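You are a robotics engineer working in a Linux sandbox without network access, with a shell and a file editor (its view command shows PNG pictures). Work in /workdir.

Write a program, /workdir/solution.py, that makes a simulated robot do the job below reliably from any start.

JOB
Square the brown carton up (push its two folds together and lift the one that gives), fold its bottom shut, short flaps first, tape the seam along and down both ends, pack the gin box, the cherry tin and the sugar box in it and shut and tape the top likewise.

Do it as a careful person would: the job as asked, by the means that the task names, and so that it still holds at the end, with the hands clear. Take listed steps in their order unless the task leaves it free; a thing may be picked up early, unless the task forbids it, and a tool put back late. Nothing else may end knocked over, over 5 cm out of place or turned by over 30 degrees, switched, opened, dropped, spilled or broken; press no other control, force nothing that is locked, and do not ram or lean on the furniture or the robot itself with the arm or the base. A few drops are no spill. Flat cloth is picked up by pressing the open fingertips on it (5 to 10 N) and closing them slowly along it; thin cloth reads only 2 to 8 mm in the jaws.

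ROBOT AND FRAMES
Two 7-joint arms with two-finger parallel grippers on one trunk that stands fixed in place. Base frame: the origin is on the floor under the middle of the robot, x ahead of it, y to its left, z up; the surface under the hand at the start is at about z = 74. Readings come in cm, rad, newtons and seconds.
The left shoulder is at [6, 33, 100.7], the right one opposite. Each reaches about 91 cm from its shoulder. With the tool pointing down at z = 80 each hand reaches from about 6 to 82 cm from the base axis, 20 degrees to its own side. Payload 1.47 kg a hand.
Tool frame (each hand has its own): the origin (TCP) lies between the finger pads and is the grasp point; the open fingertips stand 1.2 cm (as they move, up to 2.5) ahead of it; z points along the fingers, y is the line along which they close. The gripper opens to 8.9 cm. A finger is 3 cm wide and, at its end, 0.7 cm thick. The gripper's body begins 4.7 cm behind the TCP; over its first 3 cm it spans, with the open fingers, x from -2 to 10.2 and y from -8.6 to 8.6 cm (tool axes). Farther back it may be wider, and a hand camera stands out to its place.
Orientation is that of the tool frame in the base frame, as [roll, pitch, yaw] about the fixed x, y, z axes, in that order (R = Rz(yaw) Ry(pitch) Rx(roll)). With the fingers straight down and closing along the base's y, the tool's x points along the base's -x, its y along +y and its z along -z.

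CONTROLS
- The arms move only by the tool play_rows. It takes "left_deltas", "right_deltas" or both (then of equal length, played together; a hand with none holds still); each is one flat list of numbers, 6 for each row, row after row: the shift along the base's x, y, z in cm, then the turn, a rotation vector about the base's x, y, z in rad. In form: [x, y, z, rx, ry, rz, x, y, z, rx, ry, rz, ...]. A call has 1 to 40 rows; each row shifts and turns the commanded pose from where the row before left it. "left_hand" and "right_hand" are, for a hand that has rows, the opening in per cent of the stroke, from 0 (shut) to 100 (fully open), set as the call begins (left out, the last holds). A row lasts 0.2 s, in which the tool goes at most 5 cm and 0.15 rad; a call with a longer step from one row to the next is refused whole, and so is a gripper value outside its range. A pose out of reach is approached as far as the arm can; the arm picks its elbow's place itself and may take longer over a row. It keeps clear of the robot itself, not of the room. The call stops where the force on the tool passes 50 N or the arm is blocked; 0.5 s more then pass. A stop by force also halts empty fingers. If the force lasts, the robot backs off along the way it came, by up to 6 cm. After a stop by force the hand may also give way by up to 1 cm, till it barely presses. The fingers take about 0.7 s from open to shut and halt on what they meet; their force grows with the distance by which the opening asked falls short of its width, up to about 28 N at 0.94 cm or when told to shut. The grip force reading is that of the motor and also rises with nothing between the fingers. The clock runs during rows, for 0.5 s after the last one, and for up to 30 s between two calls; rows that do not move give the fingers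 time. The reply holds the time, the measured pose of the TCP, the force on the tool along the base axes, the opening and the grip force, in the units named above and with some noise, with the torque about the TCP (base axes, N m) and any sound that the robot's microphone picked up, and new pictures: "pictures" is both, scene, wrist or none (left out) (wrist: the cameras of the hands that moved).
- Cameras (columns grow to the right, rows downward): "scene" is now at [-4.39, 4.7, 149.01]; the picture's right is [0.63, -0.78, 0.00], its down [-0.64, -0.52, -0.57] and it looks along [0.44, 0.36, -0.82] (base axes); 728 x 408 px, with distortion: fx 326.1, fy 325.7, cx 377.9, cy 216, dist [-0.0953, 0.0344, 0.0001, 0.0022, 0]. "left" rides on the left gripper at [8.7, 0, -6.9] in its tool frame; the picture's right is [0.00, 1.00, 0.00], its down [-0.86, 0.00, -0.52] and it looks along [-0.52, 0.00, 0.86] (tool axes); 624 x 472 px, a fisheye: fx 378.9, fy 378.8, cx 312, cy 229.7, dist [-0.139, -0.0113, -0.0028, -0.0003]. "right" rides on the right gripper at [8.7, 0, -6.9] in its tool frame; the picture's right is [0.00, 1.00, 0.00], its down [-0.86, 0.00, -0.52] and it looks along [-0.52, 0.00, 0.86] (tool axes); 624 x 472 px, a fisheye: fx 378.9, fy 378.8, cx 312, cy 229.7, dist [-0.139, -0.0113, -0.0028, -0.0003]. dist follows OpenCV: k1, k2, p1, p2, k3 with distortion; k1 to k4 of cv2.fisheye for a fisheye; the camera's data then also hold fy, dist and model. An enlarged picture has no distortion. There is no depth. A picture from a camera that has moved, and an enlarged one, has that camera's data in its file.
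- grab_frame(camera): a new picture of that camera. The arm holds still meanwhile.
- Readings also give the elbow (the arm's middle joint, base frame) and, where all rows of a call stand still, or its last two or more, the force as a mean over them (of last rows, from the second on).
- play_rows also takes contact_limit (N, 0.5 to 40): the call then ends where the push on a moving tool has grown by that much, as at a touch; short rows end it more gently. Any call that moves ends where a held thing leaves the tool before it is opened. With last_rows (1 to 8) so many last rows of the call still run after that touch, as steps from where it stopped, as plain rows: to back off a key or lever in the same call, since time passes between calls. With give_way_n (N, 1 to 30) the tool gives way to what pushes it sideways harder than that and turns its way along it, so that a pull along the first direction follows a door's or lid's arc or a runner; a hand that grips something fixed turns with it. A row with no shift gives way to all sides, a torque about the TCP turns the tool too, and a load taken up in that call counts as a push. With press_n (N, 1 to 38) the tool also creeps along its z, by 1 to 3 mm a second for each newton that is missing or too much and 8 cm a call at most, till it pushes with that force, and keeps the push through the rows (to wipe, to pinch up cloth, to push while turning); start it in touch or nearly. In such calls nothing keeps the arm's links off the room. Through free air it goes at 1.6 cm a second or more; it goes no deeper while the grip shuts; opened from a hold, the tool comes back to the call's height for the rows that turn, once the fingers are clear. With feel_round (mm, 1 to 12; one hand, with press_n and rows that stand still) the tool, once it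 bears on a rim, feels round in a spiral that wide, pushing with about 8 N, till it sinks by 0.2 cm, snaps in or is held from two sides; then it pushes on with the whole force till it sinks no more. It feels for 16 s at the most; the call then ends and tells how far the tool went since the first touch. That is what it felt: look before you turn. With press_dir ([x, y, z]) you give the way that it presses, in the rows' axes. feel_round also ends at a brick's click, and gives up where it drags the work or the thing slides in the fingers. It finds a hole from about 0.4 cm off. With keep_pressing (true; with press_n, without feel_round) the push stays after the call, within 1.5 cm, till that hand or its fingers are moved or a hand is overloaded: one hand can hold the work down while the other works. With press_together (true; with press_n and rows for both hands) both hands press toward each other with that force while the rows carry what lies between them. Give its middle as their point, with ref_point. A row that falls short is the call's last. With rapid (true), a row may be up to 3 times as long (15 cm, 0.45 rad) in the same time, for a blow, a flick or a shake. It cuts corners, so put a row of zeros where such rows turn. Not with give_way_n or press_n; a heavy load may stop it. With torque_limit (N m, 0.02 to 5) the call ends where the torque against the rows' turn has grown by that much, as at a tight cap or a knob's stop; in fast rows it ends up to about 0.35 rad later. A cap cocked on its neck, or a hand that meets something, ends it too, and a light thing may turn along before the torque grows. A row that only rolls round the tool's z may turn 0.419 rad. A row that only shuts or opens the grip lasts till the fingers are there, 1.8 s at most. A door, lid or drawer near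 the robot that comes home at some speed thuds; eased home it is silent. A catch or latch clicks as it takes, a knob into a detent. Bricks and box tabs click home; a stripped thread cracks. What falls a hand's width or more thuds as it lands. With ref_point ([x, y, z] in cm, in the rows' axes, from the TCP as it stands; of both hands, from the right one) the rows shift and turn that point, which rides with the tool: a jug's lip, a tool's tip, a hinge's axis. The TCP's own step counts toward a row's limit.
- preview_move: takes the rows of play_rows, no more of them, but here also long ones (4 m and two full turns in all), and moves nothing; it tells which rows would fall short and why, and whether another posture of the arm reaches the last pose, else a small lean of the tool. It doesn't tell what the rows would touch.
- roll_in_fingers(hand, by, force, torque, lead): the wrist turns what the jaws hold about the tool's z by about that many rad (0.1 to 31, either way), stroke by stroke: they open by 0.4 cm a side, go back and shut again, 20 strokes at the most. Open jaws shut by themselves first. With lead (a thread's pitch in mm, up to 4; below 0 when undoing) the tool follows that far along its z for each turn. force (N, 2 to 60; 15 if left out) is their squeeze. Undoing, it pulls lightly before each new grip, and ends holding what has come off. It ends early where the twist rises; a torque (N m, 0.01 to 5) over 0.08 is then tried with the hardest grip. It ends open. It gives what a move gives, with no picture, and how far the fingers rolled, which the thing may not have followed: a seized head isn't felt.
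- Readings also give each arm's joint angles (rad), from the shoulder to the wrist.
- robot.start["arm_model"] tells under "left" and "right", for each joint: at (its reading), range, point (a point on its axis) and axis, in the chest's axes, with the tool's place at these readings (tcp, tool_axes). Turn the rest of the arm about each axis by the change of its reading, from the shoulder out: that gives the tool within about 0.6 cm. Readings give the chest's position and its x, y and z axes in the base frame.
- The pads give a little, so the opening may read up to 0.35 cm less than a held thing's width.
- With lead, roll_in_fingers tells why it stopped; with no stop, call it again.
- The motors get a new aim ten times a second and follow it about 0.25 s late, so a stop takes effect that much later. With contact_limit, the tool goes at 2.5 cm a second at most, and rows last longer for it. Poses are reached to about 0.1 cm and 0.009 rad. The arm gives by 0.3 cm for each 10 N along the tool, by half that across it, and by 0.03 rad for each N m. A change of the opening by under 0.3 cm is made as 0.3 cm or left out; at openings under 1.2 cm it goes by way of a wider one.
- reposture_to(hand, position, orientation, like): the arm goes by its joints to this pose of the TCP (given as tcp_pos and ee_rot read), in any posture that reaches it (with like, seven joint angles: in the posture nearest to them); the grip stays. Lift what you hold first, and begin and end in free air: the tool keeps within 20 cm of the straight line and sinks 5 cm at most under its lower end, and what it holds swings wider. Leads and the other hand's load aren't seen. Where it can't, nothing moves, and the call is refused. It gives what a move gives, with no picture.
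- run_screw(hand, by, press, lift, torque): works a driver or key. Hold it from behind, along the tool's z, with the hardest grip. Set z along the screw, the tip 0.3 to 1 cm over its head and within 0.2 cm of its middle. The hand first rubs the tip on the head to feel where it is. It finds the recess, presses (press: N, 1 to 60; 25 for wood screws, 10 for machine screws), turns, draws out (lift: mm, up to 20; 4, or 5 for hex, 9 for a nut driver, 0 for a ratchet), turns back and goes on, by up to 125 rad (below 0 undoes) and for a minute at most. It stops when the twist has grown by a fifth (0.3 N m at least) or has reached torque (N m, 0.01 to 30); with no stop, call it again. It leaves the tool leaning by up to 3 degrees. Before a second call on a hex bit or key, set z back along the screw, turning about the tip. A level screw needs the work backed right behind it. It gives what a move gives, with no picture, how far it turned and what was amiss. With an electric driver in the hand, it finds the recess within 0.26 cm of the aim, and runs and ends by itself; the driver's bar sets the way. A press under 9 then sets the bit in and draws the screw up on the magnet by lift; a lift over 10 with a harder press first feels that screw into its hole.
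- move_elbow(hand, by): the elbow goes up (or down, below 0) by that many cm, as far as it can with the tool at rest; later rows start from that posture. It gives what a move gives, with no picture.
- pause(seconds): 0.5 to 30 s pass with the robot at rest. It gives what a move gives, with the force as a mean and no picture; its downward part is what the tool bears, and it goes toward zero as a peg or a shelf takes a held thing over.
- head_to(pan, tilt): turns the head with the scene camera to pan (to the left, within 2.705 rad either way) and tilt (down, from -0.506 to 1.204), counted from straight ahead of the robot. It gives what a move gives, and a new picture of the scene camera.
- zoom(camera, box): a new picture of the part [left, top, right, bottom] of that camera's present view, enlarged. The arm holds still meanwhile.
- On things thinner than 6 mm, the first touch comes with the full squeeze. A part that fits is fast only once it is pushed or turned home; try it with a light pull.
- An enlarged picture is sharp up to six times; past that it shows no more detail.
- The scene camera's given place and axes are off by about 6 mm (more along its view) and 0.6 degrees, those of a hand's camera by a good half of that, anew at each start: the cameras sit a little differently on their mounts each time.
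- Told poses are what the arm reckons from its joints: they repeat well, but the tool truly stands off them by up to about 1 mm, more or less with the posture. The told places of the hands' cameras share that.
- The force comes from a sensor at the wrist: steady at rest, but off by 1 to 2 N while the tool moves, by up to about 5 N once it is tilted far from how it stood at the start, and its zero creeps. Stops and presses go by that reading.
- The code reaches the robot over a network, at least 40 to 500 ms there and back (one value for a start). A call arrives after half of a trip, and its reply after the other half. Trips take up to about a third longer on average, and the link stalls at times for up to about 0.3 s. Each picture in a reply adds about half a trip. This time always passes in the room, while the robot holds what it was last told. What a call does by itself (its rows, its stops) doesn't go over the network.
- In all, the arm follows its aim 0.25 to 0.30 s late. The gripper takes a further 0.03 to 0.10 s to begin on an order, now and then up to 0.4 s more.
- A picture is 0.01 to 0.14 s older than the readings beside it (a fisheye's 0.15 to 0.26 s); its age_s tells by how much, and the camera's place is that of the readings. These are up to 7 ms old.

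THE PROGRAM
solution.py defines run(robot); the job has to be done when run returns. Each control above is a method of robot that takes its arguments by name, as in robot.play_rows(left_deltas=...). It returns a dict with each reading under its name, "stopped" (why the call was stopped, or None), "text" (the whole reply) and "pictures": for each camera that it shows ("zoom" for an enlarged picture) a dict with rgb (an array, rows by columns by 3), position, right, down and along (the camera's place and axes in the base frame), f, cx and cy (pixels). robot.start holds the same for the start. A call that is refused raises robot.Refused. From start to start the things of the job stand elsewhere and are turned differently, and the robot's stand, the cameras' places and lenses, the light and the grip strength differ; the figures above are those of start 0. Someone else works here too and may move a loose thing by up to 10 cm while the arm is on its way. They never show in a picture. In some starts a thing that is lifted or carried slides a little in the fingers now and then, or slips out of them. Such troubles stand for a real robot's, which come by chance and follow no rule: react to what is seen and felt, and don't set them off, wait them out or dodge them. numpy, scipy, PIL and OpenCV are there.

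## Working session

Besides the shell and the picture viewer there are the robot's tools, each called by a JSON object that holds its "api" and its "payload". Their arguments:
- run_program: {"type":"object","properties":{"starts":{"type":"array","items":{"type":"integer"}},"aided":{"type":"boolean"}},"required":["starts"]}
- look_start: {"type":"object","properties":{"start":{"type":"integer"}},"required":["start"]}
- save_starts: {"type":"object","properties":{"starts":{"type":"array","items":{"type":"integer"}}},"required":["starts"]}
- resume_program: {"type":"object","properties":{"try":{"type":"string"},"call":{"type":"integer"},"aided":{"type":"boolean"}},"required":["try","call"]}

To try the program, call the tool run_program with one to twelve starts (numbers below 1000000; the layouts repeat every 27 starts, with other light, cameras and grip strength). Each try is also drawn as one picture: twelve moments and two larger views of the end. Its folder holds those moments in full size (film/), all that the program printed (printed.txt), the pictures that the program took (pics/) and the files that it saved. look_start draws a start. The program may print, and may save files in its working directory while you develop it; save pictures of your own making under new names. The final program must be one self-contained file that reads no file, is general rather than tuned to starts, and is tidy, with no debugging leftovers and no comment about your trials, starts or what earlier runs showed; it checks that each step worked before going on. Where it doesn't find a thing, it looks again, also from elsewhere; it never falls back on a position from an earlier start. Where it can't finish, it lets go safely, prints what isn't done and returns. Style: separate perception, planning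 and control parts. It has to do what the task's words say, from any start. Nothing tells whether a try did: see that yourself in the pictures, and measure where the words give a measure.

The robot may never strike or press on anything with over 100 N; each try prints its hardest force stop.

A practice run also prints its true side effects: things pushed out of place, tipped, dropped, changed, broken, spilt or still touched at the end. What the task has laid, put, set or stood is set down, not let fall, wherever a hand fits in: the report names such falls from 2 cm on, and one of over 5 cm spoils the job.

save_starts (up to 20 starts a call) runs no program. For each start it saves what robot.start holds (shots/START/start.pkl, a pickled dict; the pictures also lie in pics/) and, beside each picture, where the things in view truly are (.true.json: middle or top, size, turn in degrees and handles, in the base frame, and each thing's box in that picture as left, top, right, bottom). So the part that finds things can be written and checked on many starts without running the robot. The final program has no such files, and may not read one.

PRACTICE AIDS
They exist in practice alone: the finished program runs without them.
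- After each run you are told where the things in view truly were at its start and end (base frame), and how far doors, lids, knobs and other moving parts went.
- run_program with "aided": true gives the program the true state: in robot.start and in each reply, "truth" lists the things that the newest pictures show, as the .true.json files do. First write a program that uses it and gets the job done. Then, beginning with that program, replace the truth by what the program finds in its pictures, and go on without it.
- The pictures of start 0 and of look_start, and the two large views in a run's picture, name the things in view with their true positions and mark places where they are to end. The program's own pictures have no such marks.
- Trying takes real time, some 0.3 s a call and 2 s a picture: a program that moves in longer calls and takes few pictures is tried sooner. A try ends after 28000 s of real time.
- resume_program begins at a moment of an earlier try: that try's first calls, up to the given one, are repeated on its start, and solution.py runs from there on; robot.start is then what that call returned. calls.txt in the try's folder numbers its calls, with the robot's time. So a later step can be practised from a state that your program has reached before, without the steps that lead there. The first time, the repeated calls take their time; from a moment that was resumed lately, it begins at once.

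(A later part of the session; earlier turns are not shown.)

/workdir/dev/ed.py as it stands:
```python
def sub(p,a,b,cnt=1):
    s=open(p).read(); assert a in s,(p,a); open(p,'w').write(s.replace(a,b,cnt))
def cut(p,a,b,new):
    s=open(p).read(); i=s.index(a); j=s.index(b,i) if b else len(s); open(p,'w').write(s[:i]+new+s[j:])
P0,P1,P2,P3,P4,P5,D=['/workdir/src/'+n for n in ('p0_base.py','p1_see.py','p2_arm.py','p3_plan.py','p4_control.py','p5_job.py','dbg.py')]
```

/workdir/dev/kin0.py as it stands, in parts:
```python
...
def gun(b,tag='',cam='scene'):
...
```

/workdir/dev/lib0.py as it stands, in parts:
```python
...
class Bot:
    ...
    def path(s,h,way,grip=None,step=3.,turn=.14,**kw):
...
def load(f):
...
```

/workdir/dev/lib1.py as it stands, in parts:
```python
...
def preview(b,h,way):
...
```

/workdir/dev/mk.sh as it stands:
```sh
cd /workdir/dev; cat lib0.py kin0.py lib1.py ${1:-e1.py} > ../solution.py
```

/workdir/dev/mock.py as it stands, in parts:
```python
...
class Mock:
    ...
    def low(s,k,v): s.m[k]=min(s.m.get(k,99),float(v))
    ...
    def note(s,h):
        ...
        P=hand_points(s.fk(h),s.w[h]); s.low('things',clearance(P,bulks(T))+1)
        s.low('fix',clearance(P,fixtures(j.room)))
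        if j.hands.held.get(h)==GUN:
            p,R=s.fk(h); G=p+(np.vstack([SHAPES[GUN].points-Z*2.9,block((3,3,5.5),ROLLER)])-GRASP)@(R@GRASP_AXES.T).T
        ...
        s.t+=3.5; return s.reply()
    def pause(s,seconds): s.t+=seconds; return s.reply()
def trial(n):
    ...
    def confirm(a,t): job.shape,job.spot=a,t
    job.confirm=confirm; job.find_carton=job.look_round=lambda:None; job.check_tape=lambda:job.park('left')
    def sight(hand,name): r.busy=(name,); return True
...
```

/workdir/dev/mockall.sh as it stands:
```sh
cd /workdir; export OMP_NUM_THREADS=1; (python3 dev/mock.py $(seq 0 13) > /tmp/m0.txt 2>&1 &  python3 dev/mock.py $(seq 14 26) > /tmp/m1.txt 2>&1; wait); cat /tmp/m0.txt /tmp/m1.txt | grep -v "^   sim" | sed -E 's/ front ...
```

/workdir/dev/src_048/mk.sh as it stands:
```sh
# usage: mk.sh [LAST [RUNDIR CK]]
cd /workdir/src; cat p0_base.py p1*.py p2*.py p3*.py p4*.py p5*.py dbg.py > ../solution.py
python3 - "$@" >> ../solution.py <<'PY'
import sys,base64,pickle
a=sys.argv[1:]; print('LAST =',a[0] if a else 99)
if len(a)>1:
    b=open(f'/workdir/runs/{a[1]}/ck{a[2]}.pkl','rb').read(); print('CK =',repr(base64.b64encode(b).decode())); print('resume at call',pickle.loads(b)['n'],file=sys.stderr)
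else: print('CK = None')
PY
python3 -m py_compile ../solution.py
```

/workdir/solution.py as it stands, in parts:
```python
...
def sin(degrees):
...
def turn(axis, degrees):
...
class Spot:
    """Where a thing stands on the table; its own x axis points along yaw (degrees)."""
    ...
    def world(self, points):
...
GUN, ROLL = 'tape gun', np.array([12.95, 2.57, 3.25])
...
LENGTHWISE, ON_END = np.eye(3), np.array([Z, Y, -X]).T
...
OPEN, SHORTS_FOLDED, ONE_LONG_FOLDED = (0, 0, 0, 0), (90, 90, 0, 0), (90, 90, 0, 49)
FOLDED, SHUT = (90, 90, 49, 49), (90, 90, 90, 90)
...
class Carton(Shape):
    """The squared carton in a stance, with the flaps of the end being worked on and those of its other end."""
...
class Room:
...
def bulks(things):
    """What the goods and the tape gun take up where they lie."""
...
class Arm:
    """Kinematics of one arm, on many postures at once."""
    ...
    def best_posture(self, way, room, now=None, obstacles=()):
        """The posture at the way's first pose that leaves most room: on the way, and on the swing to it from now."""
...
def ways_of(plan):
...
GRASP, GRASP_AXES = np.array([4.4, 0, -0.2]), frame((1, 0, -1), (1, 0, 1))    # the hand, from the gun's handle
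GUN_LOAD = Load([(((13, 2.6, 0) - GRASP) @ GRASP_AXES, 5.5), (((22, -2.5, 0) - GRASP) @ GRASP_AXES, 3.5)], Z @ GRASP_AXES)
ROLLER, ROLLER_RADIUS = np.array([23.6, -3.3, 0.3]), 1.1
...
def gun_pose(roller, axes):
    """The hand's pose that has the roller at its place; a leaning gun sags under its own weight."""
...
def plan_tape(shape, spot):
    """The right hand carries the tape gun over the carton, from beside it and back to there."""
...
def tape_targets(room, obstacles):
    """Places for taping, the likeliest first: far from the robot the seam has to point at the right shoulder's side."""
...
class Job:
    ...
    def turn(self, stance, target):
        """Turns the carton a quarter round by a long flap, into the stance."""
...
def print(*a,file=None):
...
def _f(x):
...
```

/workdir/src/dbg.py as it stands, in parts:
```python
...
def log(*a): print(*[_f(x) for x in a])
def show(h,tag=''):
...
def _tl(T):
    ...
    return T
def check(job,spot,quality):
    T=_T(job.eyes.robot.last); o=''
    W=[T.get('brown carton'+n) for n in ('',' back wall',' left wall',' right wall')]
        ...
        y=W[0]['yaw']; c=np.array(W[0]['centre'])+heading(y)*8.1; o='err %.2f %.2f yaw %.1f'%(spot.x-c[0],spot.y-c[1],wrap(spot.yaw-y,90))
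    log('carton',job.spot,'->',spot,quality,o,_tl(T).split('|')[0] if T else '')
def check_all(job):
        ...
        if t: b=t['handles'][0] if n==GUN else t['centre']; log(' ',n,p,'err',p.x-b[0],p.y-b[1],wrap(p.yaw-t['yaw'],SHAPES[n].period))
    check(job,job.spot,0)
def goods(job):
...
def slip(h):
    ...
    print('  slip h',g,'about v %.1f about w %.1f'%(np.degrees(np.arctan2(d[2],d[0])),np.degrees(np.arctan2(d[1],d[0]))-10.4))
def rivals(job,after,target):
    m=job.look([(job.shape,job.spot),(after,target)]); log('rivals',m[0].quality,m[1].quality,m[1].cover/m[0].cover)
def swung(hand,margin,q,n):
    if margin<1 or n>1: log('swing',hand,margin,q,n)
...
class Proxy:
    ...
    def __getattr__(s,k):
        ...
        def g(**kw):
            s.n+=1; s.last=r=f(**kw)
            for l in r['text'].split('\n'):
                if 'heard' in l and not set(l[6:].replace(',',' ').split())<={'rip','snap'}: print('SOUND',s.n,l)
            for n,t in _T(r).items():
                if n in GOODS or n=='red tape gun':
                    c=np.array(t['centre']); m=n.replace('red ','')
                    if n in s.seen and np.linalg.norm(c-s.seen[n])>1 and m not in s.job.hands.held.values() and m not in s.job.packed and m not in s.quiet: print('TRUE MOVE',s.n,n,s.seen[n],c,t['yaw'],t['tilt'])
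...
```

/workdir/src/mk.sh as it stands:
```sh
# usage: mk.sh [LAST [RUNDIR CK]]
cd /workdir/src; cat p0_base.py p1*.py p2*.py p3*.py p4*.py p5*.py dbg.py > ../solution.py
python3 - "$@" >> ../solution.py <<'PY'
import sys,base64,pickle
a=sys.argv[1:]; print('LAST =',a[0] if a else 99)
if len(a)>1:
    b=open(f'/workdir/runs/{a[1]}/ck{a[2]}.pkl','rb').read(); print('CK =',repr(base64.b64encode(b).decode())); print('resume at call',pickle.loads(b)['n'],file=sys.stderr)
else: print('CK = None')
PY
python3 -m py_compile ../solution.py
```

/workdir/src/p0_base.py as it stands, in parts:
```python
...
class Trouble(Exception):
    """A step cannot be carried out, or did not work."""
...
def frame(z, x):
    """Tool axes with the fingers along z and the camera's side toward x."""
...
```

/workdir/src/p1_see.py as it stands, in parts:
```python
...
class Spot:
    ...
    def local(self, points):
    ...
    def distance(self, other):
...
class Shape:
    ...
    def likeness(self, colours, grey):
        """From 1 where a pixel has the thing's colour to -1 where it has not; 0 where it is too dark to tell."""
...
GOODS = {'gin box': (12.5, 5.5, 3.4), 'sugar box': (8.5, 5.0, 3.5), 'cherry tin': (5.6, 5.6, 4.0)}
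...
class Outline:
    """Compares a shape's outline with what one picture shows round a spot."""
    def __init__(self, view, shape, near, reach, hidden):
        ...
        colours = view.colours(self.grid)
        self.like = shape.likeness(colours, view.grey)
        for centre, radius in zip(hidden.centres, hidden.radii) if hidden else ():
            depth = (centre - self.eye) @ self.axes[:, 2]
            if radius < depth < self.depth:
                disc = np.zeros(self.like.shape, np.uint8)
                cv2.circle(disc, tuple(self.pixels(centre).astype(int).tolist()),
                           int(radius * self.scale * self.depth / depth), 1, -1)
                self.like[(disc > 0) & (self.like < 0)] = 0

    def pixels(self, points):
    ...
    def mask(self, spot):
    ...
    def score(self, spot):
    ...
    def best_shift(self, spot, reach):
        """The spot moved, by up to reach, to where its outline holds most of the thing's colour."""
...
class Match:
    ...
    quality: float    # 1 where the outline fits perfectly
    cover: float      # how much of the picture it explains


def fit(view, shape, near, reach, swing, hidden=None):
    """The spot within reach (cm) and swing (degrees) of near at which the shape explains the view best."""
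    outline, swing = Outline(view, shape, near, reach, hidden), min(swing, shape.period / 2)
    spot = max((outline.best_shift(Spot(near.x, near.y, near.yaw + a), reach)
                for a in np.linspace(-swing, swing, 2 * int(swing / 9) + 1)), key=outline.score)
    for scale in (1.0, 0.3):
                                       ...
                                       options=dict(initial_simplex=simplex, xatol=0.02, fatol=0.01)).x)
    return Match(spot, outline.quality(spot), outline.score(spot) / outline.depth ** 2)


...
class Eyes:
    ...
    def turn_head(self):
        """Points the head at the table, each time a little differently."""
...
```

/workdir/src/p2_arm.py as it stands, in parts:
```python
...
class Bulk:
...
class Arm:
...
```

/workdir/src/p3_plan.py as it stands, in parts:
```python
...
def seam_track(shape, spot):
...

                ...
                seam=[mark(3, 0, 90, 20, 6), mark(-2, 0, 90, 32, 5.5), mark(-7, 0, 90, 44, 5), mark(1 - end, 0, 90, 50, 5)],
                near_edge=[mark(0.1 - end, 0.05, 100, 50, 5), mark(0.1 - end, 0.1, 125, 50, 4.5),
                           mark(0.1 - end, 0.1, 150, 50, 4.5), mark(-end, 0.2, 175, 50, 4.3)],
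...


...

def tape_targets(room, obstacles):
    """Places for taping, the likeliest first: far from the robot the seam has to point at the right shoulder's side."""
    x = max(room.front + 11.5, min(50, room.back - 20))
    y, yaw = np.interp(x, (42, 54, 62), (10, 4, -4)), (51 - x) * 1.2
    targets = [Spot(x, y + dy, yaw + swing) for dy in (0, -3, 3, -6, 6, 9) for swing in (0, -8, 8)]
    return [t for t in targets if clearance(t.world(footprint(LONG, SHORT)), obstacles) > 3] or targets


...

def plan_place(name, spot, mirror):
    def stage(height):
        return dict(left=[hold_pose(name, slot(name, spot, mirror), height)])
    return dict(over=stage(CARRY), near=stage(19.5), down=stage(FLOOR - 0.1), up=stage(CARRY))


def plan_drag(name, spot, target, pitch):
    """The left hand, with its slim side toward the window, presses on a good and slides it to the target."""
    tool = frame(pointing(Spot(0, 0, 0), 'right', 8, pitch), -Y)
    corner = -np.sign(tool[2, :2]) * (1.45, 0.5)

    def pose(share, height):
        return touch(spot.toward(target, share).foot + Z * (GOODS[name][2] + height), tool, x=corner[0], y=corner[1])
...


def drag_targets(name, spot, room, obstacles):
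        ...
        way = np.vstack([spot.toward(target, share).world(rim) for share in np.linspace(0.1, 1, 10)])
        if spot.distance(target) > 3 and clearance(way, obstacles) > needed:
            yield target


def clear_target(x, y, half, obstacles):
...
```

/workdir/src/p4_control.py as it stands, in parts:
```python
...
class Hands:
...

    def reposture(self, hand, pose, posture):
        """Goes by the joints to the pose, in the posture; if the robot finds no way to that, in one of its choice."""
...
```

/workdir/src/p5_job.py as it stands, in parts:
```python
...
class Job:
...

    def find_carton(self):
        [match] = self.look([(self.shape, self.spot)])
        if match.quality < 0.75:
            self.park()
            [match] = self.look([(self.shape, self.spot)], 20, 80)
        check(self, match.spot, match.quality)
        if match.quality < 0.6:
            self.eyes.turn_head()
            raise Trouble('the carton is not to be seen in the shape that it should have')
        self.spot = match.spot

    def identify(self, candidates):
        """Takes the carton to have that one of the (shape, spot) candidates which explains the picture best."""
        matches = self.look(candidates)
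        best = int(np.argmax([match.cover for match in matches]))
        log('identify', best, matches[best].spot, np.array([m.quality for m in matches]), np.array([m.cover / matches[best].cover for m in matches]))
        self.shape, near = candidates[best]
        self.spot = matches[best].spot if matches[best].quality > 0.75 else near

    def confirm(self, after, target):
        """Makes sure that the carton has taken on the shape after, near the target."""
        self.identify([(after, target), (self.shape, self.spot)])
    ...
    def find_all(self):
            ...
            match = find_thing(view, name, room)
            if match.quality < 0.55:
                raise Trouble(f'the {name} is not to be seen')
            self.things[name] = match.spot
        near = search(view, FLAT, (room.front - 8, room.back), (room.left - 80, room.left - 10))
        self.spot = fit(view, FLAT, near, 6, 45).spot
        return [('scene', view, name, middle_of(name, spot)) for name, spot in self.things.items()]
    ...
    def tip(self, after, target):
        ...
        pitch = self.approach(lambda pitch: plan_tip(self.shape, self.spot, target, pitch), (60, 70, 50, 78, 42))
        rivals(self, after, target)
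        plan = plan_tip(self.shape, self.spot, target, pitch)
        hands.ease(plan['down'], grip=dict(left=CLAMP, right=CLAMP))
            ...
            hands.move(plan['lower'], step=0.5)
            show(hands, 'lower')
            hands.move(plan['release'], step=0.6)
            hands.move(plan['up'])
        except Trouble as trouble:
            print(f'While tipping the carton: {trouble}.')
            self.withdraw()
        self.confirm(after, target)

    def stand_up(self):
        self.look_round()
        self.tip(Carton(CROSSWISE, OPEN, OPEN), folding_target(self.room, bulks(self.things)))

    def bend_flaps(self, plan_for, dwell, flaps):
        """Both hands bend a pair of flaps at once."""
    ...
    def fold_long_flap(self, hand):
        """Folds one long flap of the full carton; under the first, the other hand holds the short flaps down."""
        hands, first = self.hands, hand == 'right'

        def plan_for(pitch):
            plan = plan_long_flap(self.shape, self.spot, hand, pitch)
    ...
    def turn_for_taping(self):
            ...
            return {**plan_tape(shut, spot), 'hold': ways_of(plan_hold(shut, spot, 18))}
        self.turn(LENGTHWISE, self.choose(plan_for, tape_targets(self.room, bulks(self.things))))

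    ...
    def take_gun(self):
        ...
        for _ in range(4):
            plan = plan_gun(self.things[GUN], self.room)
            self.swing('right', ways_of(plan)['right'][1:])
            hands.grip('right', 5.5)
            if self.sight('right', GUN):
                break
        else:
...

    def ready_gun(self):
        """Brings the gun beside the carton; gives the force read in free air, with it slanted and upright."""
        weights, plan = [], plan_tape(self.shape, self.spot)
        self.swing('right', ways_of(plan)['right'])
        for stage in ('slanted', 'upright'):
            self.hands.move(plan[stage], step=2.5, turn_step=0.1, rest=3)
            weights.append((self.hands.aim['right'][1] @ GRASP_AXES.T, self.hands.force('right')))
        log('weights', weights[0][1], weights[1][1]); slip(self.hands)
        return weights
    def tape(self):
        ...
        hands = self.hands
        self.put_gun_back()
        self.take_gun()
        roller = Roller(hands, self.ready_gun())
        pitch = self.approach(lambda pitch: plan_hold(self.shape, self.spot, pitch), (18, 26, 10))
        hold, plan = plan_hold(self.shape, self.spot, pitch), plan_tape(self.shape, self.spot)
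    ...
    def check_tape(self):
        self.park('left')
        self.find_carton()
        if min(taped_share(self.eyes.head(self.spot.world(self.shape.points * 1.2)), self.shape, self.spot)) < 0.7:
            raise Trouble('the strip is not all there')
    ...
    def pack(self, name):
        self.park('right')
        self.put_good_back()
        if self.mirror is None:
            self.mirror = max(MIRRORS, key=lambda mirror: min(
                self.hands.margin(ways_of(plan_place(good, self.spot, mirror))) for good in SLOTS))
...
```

View /tmp/a.png

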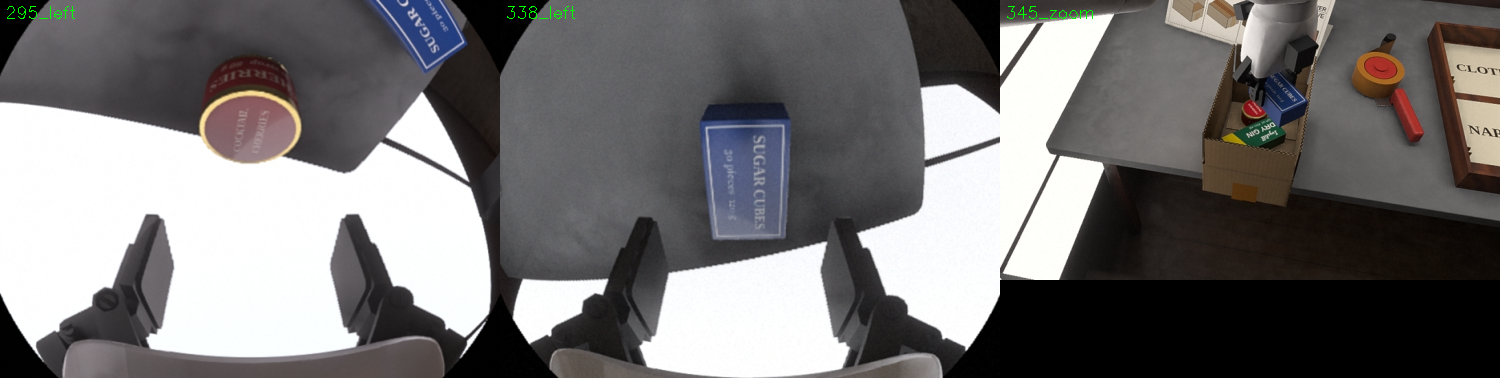

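```bash
cd /workdir; cat > /tmp/t2.py <<'EOF'
import sys; sys.path.insert(0,'/workdir')
from solution import *
import builtins; print=builtins.print
L=pickle.load(open('/workdir/dev/layouts.pkl','rb')); RM=pickle.load(open('/workdir/dev/rooms.pkl','rb'))
def carry(gun,room,pitch,roll,h,lift):
    ax=np.column_stack([gun.along,gun.across,Z])
    st=lambda h:(gun.world(GRASP+Z*(2.9+h)),ax@GRASP_AXES)
    a=turn(gun.across,pitch)@turn(gun.along,roll)@ax
    r=gun.world(ROLLER*(1,1,0)+Z*h); r[0]=min(r[0],room.back-4,gun.x+23-8*sin(pitch))
    return [st(10),st(0.7),st(lift)],gun_pose(r,a)
V=[(0,0,25,10),(20,45,18,6),(35,45,16,6),(40,90,16,6),(30,0,12,6),(50,45,12,6),(15,70,20,10)]
for n in map(int,sys.argv[1:]):
    st=pickle.load(open(f'/workdir/shots/{n}/start.pkl','rb')); arm=Arm(st,'right'); arm.load=GUN_LOAD
    room=Room(RM[n][0],RM[n][1],Spot(*RM[n][2])); T={k:Spot(**v) for k,v in L[n][1].items() if k!='flat carton'}
    shut=Carton(LENGTHWISE,SHUT,OPEN); tg=tape_targets(room,bulks(T)); 
    ms=[arm.best_posture(ways_of(plan_tape(shut,t))['right'],room)[0] for t in tg[:4]]; spot=tg[int(np.argmax(np.minimum(ms,3)))]
    tw=ways_of(plan_tape(shut,spot))['right']; o=[]
    for v in V:
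        w,via=carry(T[GUN],room,*v); o.append(arm.best_posture(w+[via]+tw+[via]+w[:0:-1],room))
    b=int(np.argmax([x[0] for x in o]))
    print(n,_f(T[GUN]) if 0 else '(%.0f %.0f %.0f)'%(T[GUN].x,T[GUN].y,T[GUN].yaw),'(%.0f %.0f %.0f)'%(spot.x,spot.y,spot.yaw),'%.1f'%max(ms),np.array([x[0] for x in o]).round(1),o[b][2].round(1),flush=True)
EOF
(python3 /tmp/t2.py $(seq 0 13) > /tmp/o1 &  python3 /tmp/t2.py $(seq 14 26) > /tmp/o2; wait); cat /tmp/o1 /tmp/o2
```

```text
0 (45 -14 -11) (50 6 1) 5.8 [  4.7   0.6   2.1 -20.4   2.8   3.2   1. ] [ 0.1 -0.   0.4  2.5 -1.6  0.5  2.2]
1 (53 -25 0) (50 6 1) 5.8 [  1.4 -20.4 -20.5   2.9   3.4 -20.4   2.2] [ 1.3  0.4 -1.2  2.6 -0.5 -0.5  0.8]
2 (53 -29 6) (50 6 1) 5.8 [  3.6   2.6 -20.4   3.5 -21.2 -20.7   3.5] [ 0.3  0.2 -0.2  2.6 -0.2 -0.5  0.2]
3 (63 -19 -3) (50 6 1) 5.8 [4.3 2.8 3.6 3.5 4.3 3.5 2.7] [ 0.1  0.4  0.1  2.  -1.7  0.2  1.9]
4 (53 -24 10) (50 6 1) 5.8 [-20.3   2.8 -20.5   3.  -20.7 -21.1   3. ] [ 1.1  0.3 -0.8  2.2  2.5  0.1 -2.2]
5 (58 -24 -17) (50 6 1) 5.7 [  5.5   0.9   3.6   2.5   3.8   3.6 -36.4] [ 0.1  0.3  0.   2.2 -1.7  0.3  2. ]
6 (49 -31 12) (50 6 1) 5.8 [  3.4   1.2 -20.6   3.4 -22.1 -20.8   1.5] [ 0.7  0.2 -0.9  2.7 -0.7 -0.6  0.4]
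7 (58 -28 -1) (53 4 -3) 5.7 [  1.2 -20.8   1.6   2.2   3.5   1.3   3.7] [ 0.9  0.4 -0.7  2.1  2.5 -0.  -2.2]
8 (59 -25 -9) (60 -2 -18) 5.8 [  4.9   3.6   3.5   3.4   3.4   3.5 -38.9] [-0.1  0.3  0.2  2.1 -1.9  0.2  2. ]
9 (66 -29 6) (54 4 -4) 5.7 [4.4 3.4 2.7 2.5 3.6 3.  2.3] [ 0.6  0.5 -0.5  1.9  1.8  0.1 -1.6]
10 (55 -23 -2) (52 5 -1) 5.7 [  3.9 -20.5 -21.1   1.6 -20.3   1.6   0.1] [-0.1  0.2  0.2  2.2 -2.1  0.2  2.2]
11 (60 -23 -5) (50 6 1) 5.8 [  4.6   3.1   3.5   3.5   3.4   3.5 -20.7] [ 0.3  0.3 -0.3  2.1 -1.9  0.1  2.1]
12 (49 -23 -6) (50 6 1) 5.8 [  3.8   3.5 -21.4 -20.7 -21.  -21.1   3.4] [-0.1  0.   0.3  2.5 -2.1  0.2  2.3]
13 (51 -24 -2) (50 6 1) 5.8 [  2.4 -20.6 -20.6 -20.3 -21.7 -20.6 -20.6] [-0.2  0.1  0.3  2.4 -2.2  0.1  2.3]
14 (62 -26 14) (58 -0 -9) 5.8 [  3.    2.7 -20.6   2.9   3.1   1.3   3.3] [ 0.4  0.4 -0.2  2.   2.1  0.  -2. ]
15 (67 -27 -1) (60 -2 -19) 5.7 [ 4.3 -2.3  3.6 -2.2  3.4  3.6  3.7] [ 0.   0.5 -0.1  1.8 -1.7 -0.   1.7]
16 (51 -19 -10) (50 6 1) 5.8 [  5.4   0.5   0.8 -20.8   0.6   2.6 -20.8] [-0.4  0.1  0.6  2.4 -1.8  0.4  2.1]
17 (49 -23 3) (50 6 1) 5.8 [  1.6 -20.4 -20.8 -20.3 -22.3 -20.4 -20.3] [-1.6 -0.4  1.7  2.7 -0.5 -0.5  0.8]
18 (38 -10 -19) (46 8 6) 5.2 [ 3.6  1.4  3.6  1.5  4.   4.4 -6.1] [ 0.2 -0.1  0.6  2.6 -1.3  0.7  2.2]
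19 (57 -24 -12) (55 3 -5) 5.7 [  4.6   2.5   3.5   2.8   3.6   3.5 -41.7] [ 0.1  0.2 -0.   2.2 -1.9  0.2  2.1]
20 (51 -22 -1) (50 6 1) 5.8 [  3.5 -20.8 -22.5 -20.3 -21.4   3.1 -20.3] [-0.1  0.1  0.2  2.3 -2.2  0.2  2.3]
21 (44 -22 15) (49 7 2) 5.7 [  3.6 -21.  -21.  -20.8 -20.9   1.5   3.2] [ 0.5 -0.  -0.2  2.9  0.1 -0.5 -0. ]
22 (65 -29 15) (54 4 -3) 5.7 [1.7 4.  3.2 4.2 1.7 1.3 4.2] [ 0.4  0.4 -0.2  2.   1.8  0.1 -1.8]
23 (54 -20 -6) (50 6 1) 5.8 [  4.9 -20.8   3.5 -22.  -20.7   3.2 -22.6] [ 0.   0.2  0.2  2.3 -1.9  0.2  2.1]
24 (48 -20 -11) (50 6 1) 5.8 [  4.8   0.9   0.1 -20.4   0.7 -20.4   3.4] [ 0.1  0.   0.2  2.5 -1.8  0.3  2.2]
25 (62 -24 -4) (59 -1 -17) 5.9 [  4.5 -20.6   3.6   3.5   3.5   3.5   3.6] [-0.2  0.4  0.3  2.  -1.9  0.2  1.9]
26 (45 -22 -2) (50 6 1) 5.8 [  3.8 -21.1 -21.3   2.3 -21.  -21.2   3.4] [-1.3 -0.5  1.5  2.8 -0.5 -0.5  1. ]
```

```bash
cd /workdir
cat > /tmp/e2.py <<'EOF'
exec(open('/workdir/dev/ed.py').read())
# perception: hidden share, and how well the old spot fits
sub(P1,"""        self.like = shape.likeness(colours, view.grey)
        for centre""","""        self.like = shape.likeness(colours, view.grey)
        discs = np.zeros(self.like.shape, np.uint8)
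        for centre""")
sub(P1,"""                disc = np.zeros(self.like.shape, np.uint8)
                cv2.circle(disc, tuple(self.pixels(centre).astype(int).tolist()),
                           int(radius * self.scale * self.depth / depth), 1, -1)
                self.like[(disc > 0) & (self.like < 0)] = 0
""","""                cv2.circle(discs, tuple(self.pixels(centre).astype(int).tolist()),
                           int(radius * self.scale * self.depth / depth), 1, -1)
        self.hidden = (discs > 0) & (self.like < 0)
        self.like[self.hidden] = 0
""")
sub(P1,"""    cover: float      # how much of the picture it explains
""","""    cover: float      # how much of the picture it explains
    hidden: float     # the share of the outline that the arms hide
    kept: float       # the cover at the spot where the search began, as a share of that at this one
""")
sub(P1,"""    outline, swing = Outline(view, shape, near, reach, hidden), min(swing, shape.period / 2)
    spot = max((outline.best_shift(Spot(near.x, near.y, near.yaw + a), reach)
                for a in np.linspace(-swing, swing, 2 * int(swing / 9) + 1)), key=outline.score)""","""    wide, swing = Outline(view, shape, near, reach, hidden), min(swing, shape.period / 2)
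    spot = max((wide.best_shift(Spot(near.x, near.y, near.yaw + a), reach)
                for a in np.linspace(-swing, swing, 2 * int(swing / 9) + 1)), key=wide.score)""")
sub(P1,"""outline.score(spot) / outline.depth ** 2)""","""outline.score(spot) / outline.depth ** 2,
                 np.average(outline.hidden, weights=outline.mask(spot) + 1e-6), wide.score(near) / max(wide.score(spot), 1))""")
# plans
cut(P3,"                near_edge=[","                cut=[","""                near_edge=[mark(0.6 - end, 0, 105, 50, 5), mark(-0.15 - end, 0.6, 110, 50, 4.5),
                           mark(-0.2 - end, 0.75, 135, 50, 4.3), mark(-0.15 - end, 0.8, 160, 50, 4.3)],
                near_wall=[mark(-end, depth, 180, 50, 4.3) for depth in (1.1, 2.4, 3.9, 5.4)],
""")
sub(P3,'''def tape_targets(room, obstacles):
    """Places for taping, the likeliest first: far from the robot the seam has to point at the right shoulder's side."""
''','''def tape_targets(room, things):
    """Places for taping, the likeliest first: far from the robot the seam has to point at the right shoulder's side."""
    obstacles = bulks(things) + [hand_at_gun(things[GUN])]
''')
sub(P3,'''def tape_targets(''','''def hand_at_gun(gun):
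    return Bulk(Spot(*gun.world((-3, 0, 0))[:2], gun.yaw), (12, 6.5), 30)


def tape_targets(''')
sub(P3,"for dy in (0, -3, 3, -6, 6, 9) for","for dy in (0, -3, 3, -6, 6, 9, 12) for")
sub(P5,"tape_targets(self.room, bulks(self.things))","tape_targets(self.room, self.things)")
cut(P3,"def plan_place(","def plan_drag(",'''def plan_place(name, spot, mirror):
    """A good goes in a little nearer to the middle than its place, and moves over just above the other goods."""
    place = slot(name, spot, mirror)
    entry = Spot(*(place.foot - spot.along * 0.12 * spot.local(place.foot)[0])[:2], place.yaw)

    def stage(*stops):
        return dict(left=[hold_pose(name, at, height) for at, height in stops])
    return dict(over=stage((entry, CARRY)), near=stage((entry, 19.5)),
                down=stage((entry, 7), (place, 5.2), (place, FLOOR - 0.1)), up=stage((place, CARRY)))


''')
sub(P3,'''        if spot.distance(target) > 3 and clearance(way, obstacles) > needed:
            yield target''','''        if spot.distance(target) > 3 and clearance(way, obstacles) > needed:
            hand = hand_points(plan_drag(name, spot, target, 16)['slide']['left'][-1], STROKE)
            if clearance(hand, obstacles) > 0.5:
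                yield target''')
# control
sub(P4,'''    def reposture(self''','''    def can_follow(self, hand, way):
        """Whether the arm, as it stands, can follow the way in straight lines."""
        rows = self.rows({hand: way}, np.inf, np.inf)[0][hand]
        return 'every row is in reach' in self.robot.preview_move(**{hand + '_deltas': np.ravel(rows).tolist()})['text']

    def reposture(self''')
# job
cut(P5,"    def find_carton(","    def identify(",'''    def find_carton(self):
        """Looks where the carton is. If the arms hide much of it, that serves only to see that it is still there."""
        [match] = self.look([(self.shape, self.spot)])
        check(self, match)
        if match.hidden > 0.2 and match.kept > 0.85:
            return
        if match.hidden > 0.2 or match.quality < 0.75:
            self.park()
            [match] = self.look([(self.shape, self.spot)], 20, 80)
            check(self, match)
        if match.quality < 0.6:
            self.eyes.turn_head()
            raise Trouble('the carton is not to be seen in the shape that it should have')
        self.spot = match.spot

    def stand_back(self):
        """Takes the hands away, for a clear look at the carton."""
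        self.park()
        self.find_carton()

''')
sub(P5,"best = int(np.argmax([match.cover for match in matches]))","best = int(np.argmax([match.cover * (1 + match.quality) for match in matches]))")
sub(P5,"""        if match.quality < 0.75:
            self.find(name)
            return False
        self.things[name] = match.spot
        return match.spot.distance(expected) < 1.5""","""        if match.quality < 0.55:
            self.find(name)
            return False
        self.things[name] = match.spot
        return match.spot.distance(expected) < 1.5""")
sub(P5,"        rivals(self, after, target)\n","")
sub(P5,"""            show(hands, 'lower')
            hands.move(plan['release'], step=0.6)
            hands.move(plan['up'])
        except Trouble as trouble:
            print(f'While tipping the carton: {trouble}.')
            self.withdraw()
        self.confirm(after, target)
""","""            show(hands, 'lower')
            if hands.squeeze(target.across, zero) < 3:
                raise Trouble('it has slipped from between the hands')
            hands.move(plan['release'], step=0.6)
            hands.move(plan['up'])
        except Trouble as trouble:
            print(f'While tipping the carton: {trouble}.')
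            self.withdraw()
            self.confirm(after, target)
        else:
            self.shape, self.spot = after, target
            self.find_carton()
""")
sub(P5,"""        hands, first = self.hands, hand == 'right'
""","""        hands, first = self.hands, hand == 'right'
        self.stand_back()
""")
sub(P5,"""            plan = plan_gun(self.things[GUN], self.room)
            self.swing('right', ways_of(plan)['right'][1:])
""","""            taking = ways_of(plan_gun(self.things[GUN], self.room))['right'][1:]
            whole = taking + ways_of(plan_tape(self.shape, self.spot))['right']
            self.swing('right', whole if hands.margin(dict(right=whole)) > 0 else taking)
""")
sub(P5,'''    def ready_gun(self):''','''    def carry_gun(self, way):
        """Takes the gun to the start of the way: straight there, unless the arm needs another posture for the way."""
        if self.hands.can_follow('right', way):
            self.hands.move(dict(right=way[:1]), step=2.5, turn_step=0.1)
        else:
            log('The gun has to swing', self.hands.joints('right'))
            self.swing('right', way)

    def ready_gun(self):''')
sub(P5,"""        self.swing('right', ways_of(plan)['right'])
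        for stage in ('slanted',""","""        self.carry_gun(ways_of(plan)['right'])
        for stage in ('slanted',""")
sub(P5,"""        self.put_gun_back()
        self.take_gun()
""","""        self.put_gun_back()
        self.stand_back()
        self.take_gun()
""")
sub(P5,"""        plan = plan_gun(self.things[GUN], self.room)
        self.swing('right', ways_of(plan)['right'])
        hands.move({'right': plan['over']['right'] + plan['near']['right']}, step=2.5)
""","""        plan = plan_gun(self.things[GUN], self.room)
        hands.move(plan_tape(self.shape, self.spot)['slanted'], step=2.5, turn_step=0.1)
        self.carry_gun(ways_of(plan)['right'])
        hands.move({'right': plan['over']['right'] + plan['near']['right']}, step=2.5)
""")
sub(P5,"""        self.park('left')
        self.find_carton()
        if min(""","""        self.stand_back()
        if min(""")
sub(P5,"""        self.park('right')
        self.put_good_back()
""","""        self.put_good_back()
        self.stand_back()
""")
sub(P5,"log('weights', weights[0][1], weights[1][1]); slip(self.hands)","log('weights', weights[0][1], weights[1][1], self.hands.joints('right')); slip(self.hands)")
sub(D,"def check(job,spot,quality):\n","def check(job,m):\n    spot=m.spot if m else job.spot\n")
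sub(D,"log('carton',job.spot,'->',spot,quality,o,_tl(T).split('|')[0] if T else '')","log('carton',job.spot,'->',spot,m and 'q%.2f h%.2f k%.2f'%(m.quality,m.hidden,m.kept),o)")
sub(D,"check(job,job.spot,0)","check(job,None)")
cut(D,"def rivals(","def swung(","")
sub(D,"                if n in GOODS or n=='red tape gun':","                if n in GOODS or n=='red tape gun':\n                    if sys._getframe(4).f_code.co_name=='drag' or sys._getframe(5).f_code.co_name=='drag': s.quiet.add(n)")
sub(D,"            for l in r['text'].split('\\n'):","            if k=='preview_move':\n                if 'every row is in' not in r['text']: print('preview',r['text'][:500])\n                return r\n            for l in r['text'].split('\\n'):")
M='/workdir/dev/mock.py'
sub(M,"    def pause(s,","""    def preview_move(s,right_deltas):
        way=[s.cmd['right']]
        for r in np.reshape(right_deltas,(-1,6)): way.append((way[-1][0]+r[:3],Rotation.from_rotvec(r[3:]).as_matrix()@way[-1][1]))
        m=s.arms['right'].follow(s.q['right'][None],way,s.job.room)[0][0]
        if m<-3: print('   gun swings')
        return dict(text='every row is in reach' if m>=-3 else '')
    def pause(s,""")
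sub(M,"        s.low('fix',clearance(P,fixtures(j.room)))","""        s.low('fix',clearance(P,fixtures(j.room)))
        if any(f.function in('drag','pick','take_gun','put_gun_back') and 'self' in f.frame.f_locals and f.frame.f_locals['self'] is j for f in inspect.stack(0)[:8]): s.low('carton',clearance(P,j.obstacles()[1:])+.5)""")
sub(M,"job.check_tape=lambda:job.park('left')","job.check_tape=lambda:job.park()")
EOF
python3 /tmp/e2.py; sh src/mk.sh; sh dev/mockall.sh 2>&1 | grep -v "sim .* cpu" | cut -c1-150
```

```text
0: [drag gin box (54.7 52.9 -89.8) (52.5 49.2 -89.8)]
1: [drag gin box (70.5 44.6 -51.4) (66.0 42.8 -51.4)]
2: [gun swings] [drag gin box (70.3 40.3 -8.4) (66.0 36.8 -8.4)]
3:
4: [gun swings]
5: [2 stand_up (47.8 1.8 0.0) jump=0.5] [18 tape (50.2 5.9 0.9) jump=0.4]
6: [2 stand_up (46.0 -0.8 0.0) jump=0.4] [gun swings] [8 tip_on_end (48.0 3.2 0.0) jump=0.5] [9 tip_upright (46.0 3.2 0.0) jump=0.4] [gun swings]
7: [gun swings] [drag gin box (80.1 38.6 39.5) (67.8 28.5 39.5)] [gun swings]
8: [10 pack gin box TROUBLE there is no getting at the gin box]
9: [gun swings]
10: [drag sugar box (81.4 43.2 -79.9) (66.2 43.0 -79.9)]
11: [3 fold_short_flaps (47.0 6.8 0.0) r=0.0 lim5/play] [gun swings]
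12: [18 tape (50.0 6.0 1.2) jump=0.4]
13:
14: [2 stand_up (55.8 5.2 0.0) jump=0.4] [gun swings]
15: [0 survey (64.1 9.1 -18.9) l=-2.3 mast2/repo] [drag sugar box (59.0 45.4 -2.4) (58.8 41.8 -2.4)]
16: [gun swings]
17: [drag gin box (72.3 42.9 -74.7) (66.5 40.8 -74.7)]
18: [drag gin box (59.2 53.7 1.9) (58.5 48.5 1.9)] [10 pack gin box (45.4 16.5 0.0) l=-1.0 win17/play fix=-0.4] [gun swings]
19: [9 tip_upright (53.5 3.0 0.0) r=0.0 lim5/play] [10 pack gin box (53.5 3.0 0.0) l=-3.5 mast2/repo fix=-1.3]
20:
21:
22: [gun swings] [drag cherry tin (69.2 30.0 4.1) (62.2 27.2 4.1)] [drag cherry tin (62.2 27.2 4.1) (54.2 27.2 4.1)] [drag gin box (81.8 39.7 -31.0) (
23: [drag gin box (66.4 45.0 1.0) (65.8 41.8 1.0)]
24: [2 stand_up (46.0 6.8 0.0) jump=0.5] [18 tape (50.0 6.0 1.2) jump=0.4]
25: [drag cherry tin (70.3 36.7 3.5) (67.2 29.0 3.5)] [drag sugar box (59.6 35.4 10.2) (53.2 31.0 10.2)] [drag gin box (82.1 43.3 23.0) (67.2 41.0 23.
26: [drag gin box (70.7 44.9 46.5) (67.2 40.5 46.5)]
```

```bash
cd /workdir; ls; wc -l src/*
```

```text
__pycache__
dev
pics
runs
shots
solution.py
src
start0
  107 src/dbg.py
   10 src/mk.sh
   84 src/p0_base.py
  395 src/p1_see.py
  167 src/p2_arm.py
  464 src/p3_plan.py
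  197 src/p4_control.py
  646 src/p5_job.py
 2070 total
```

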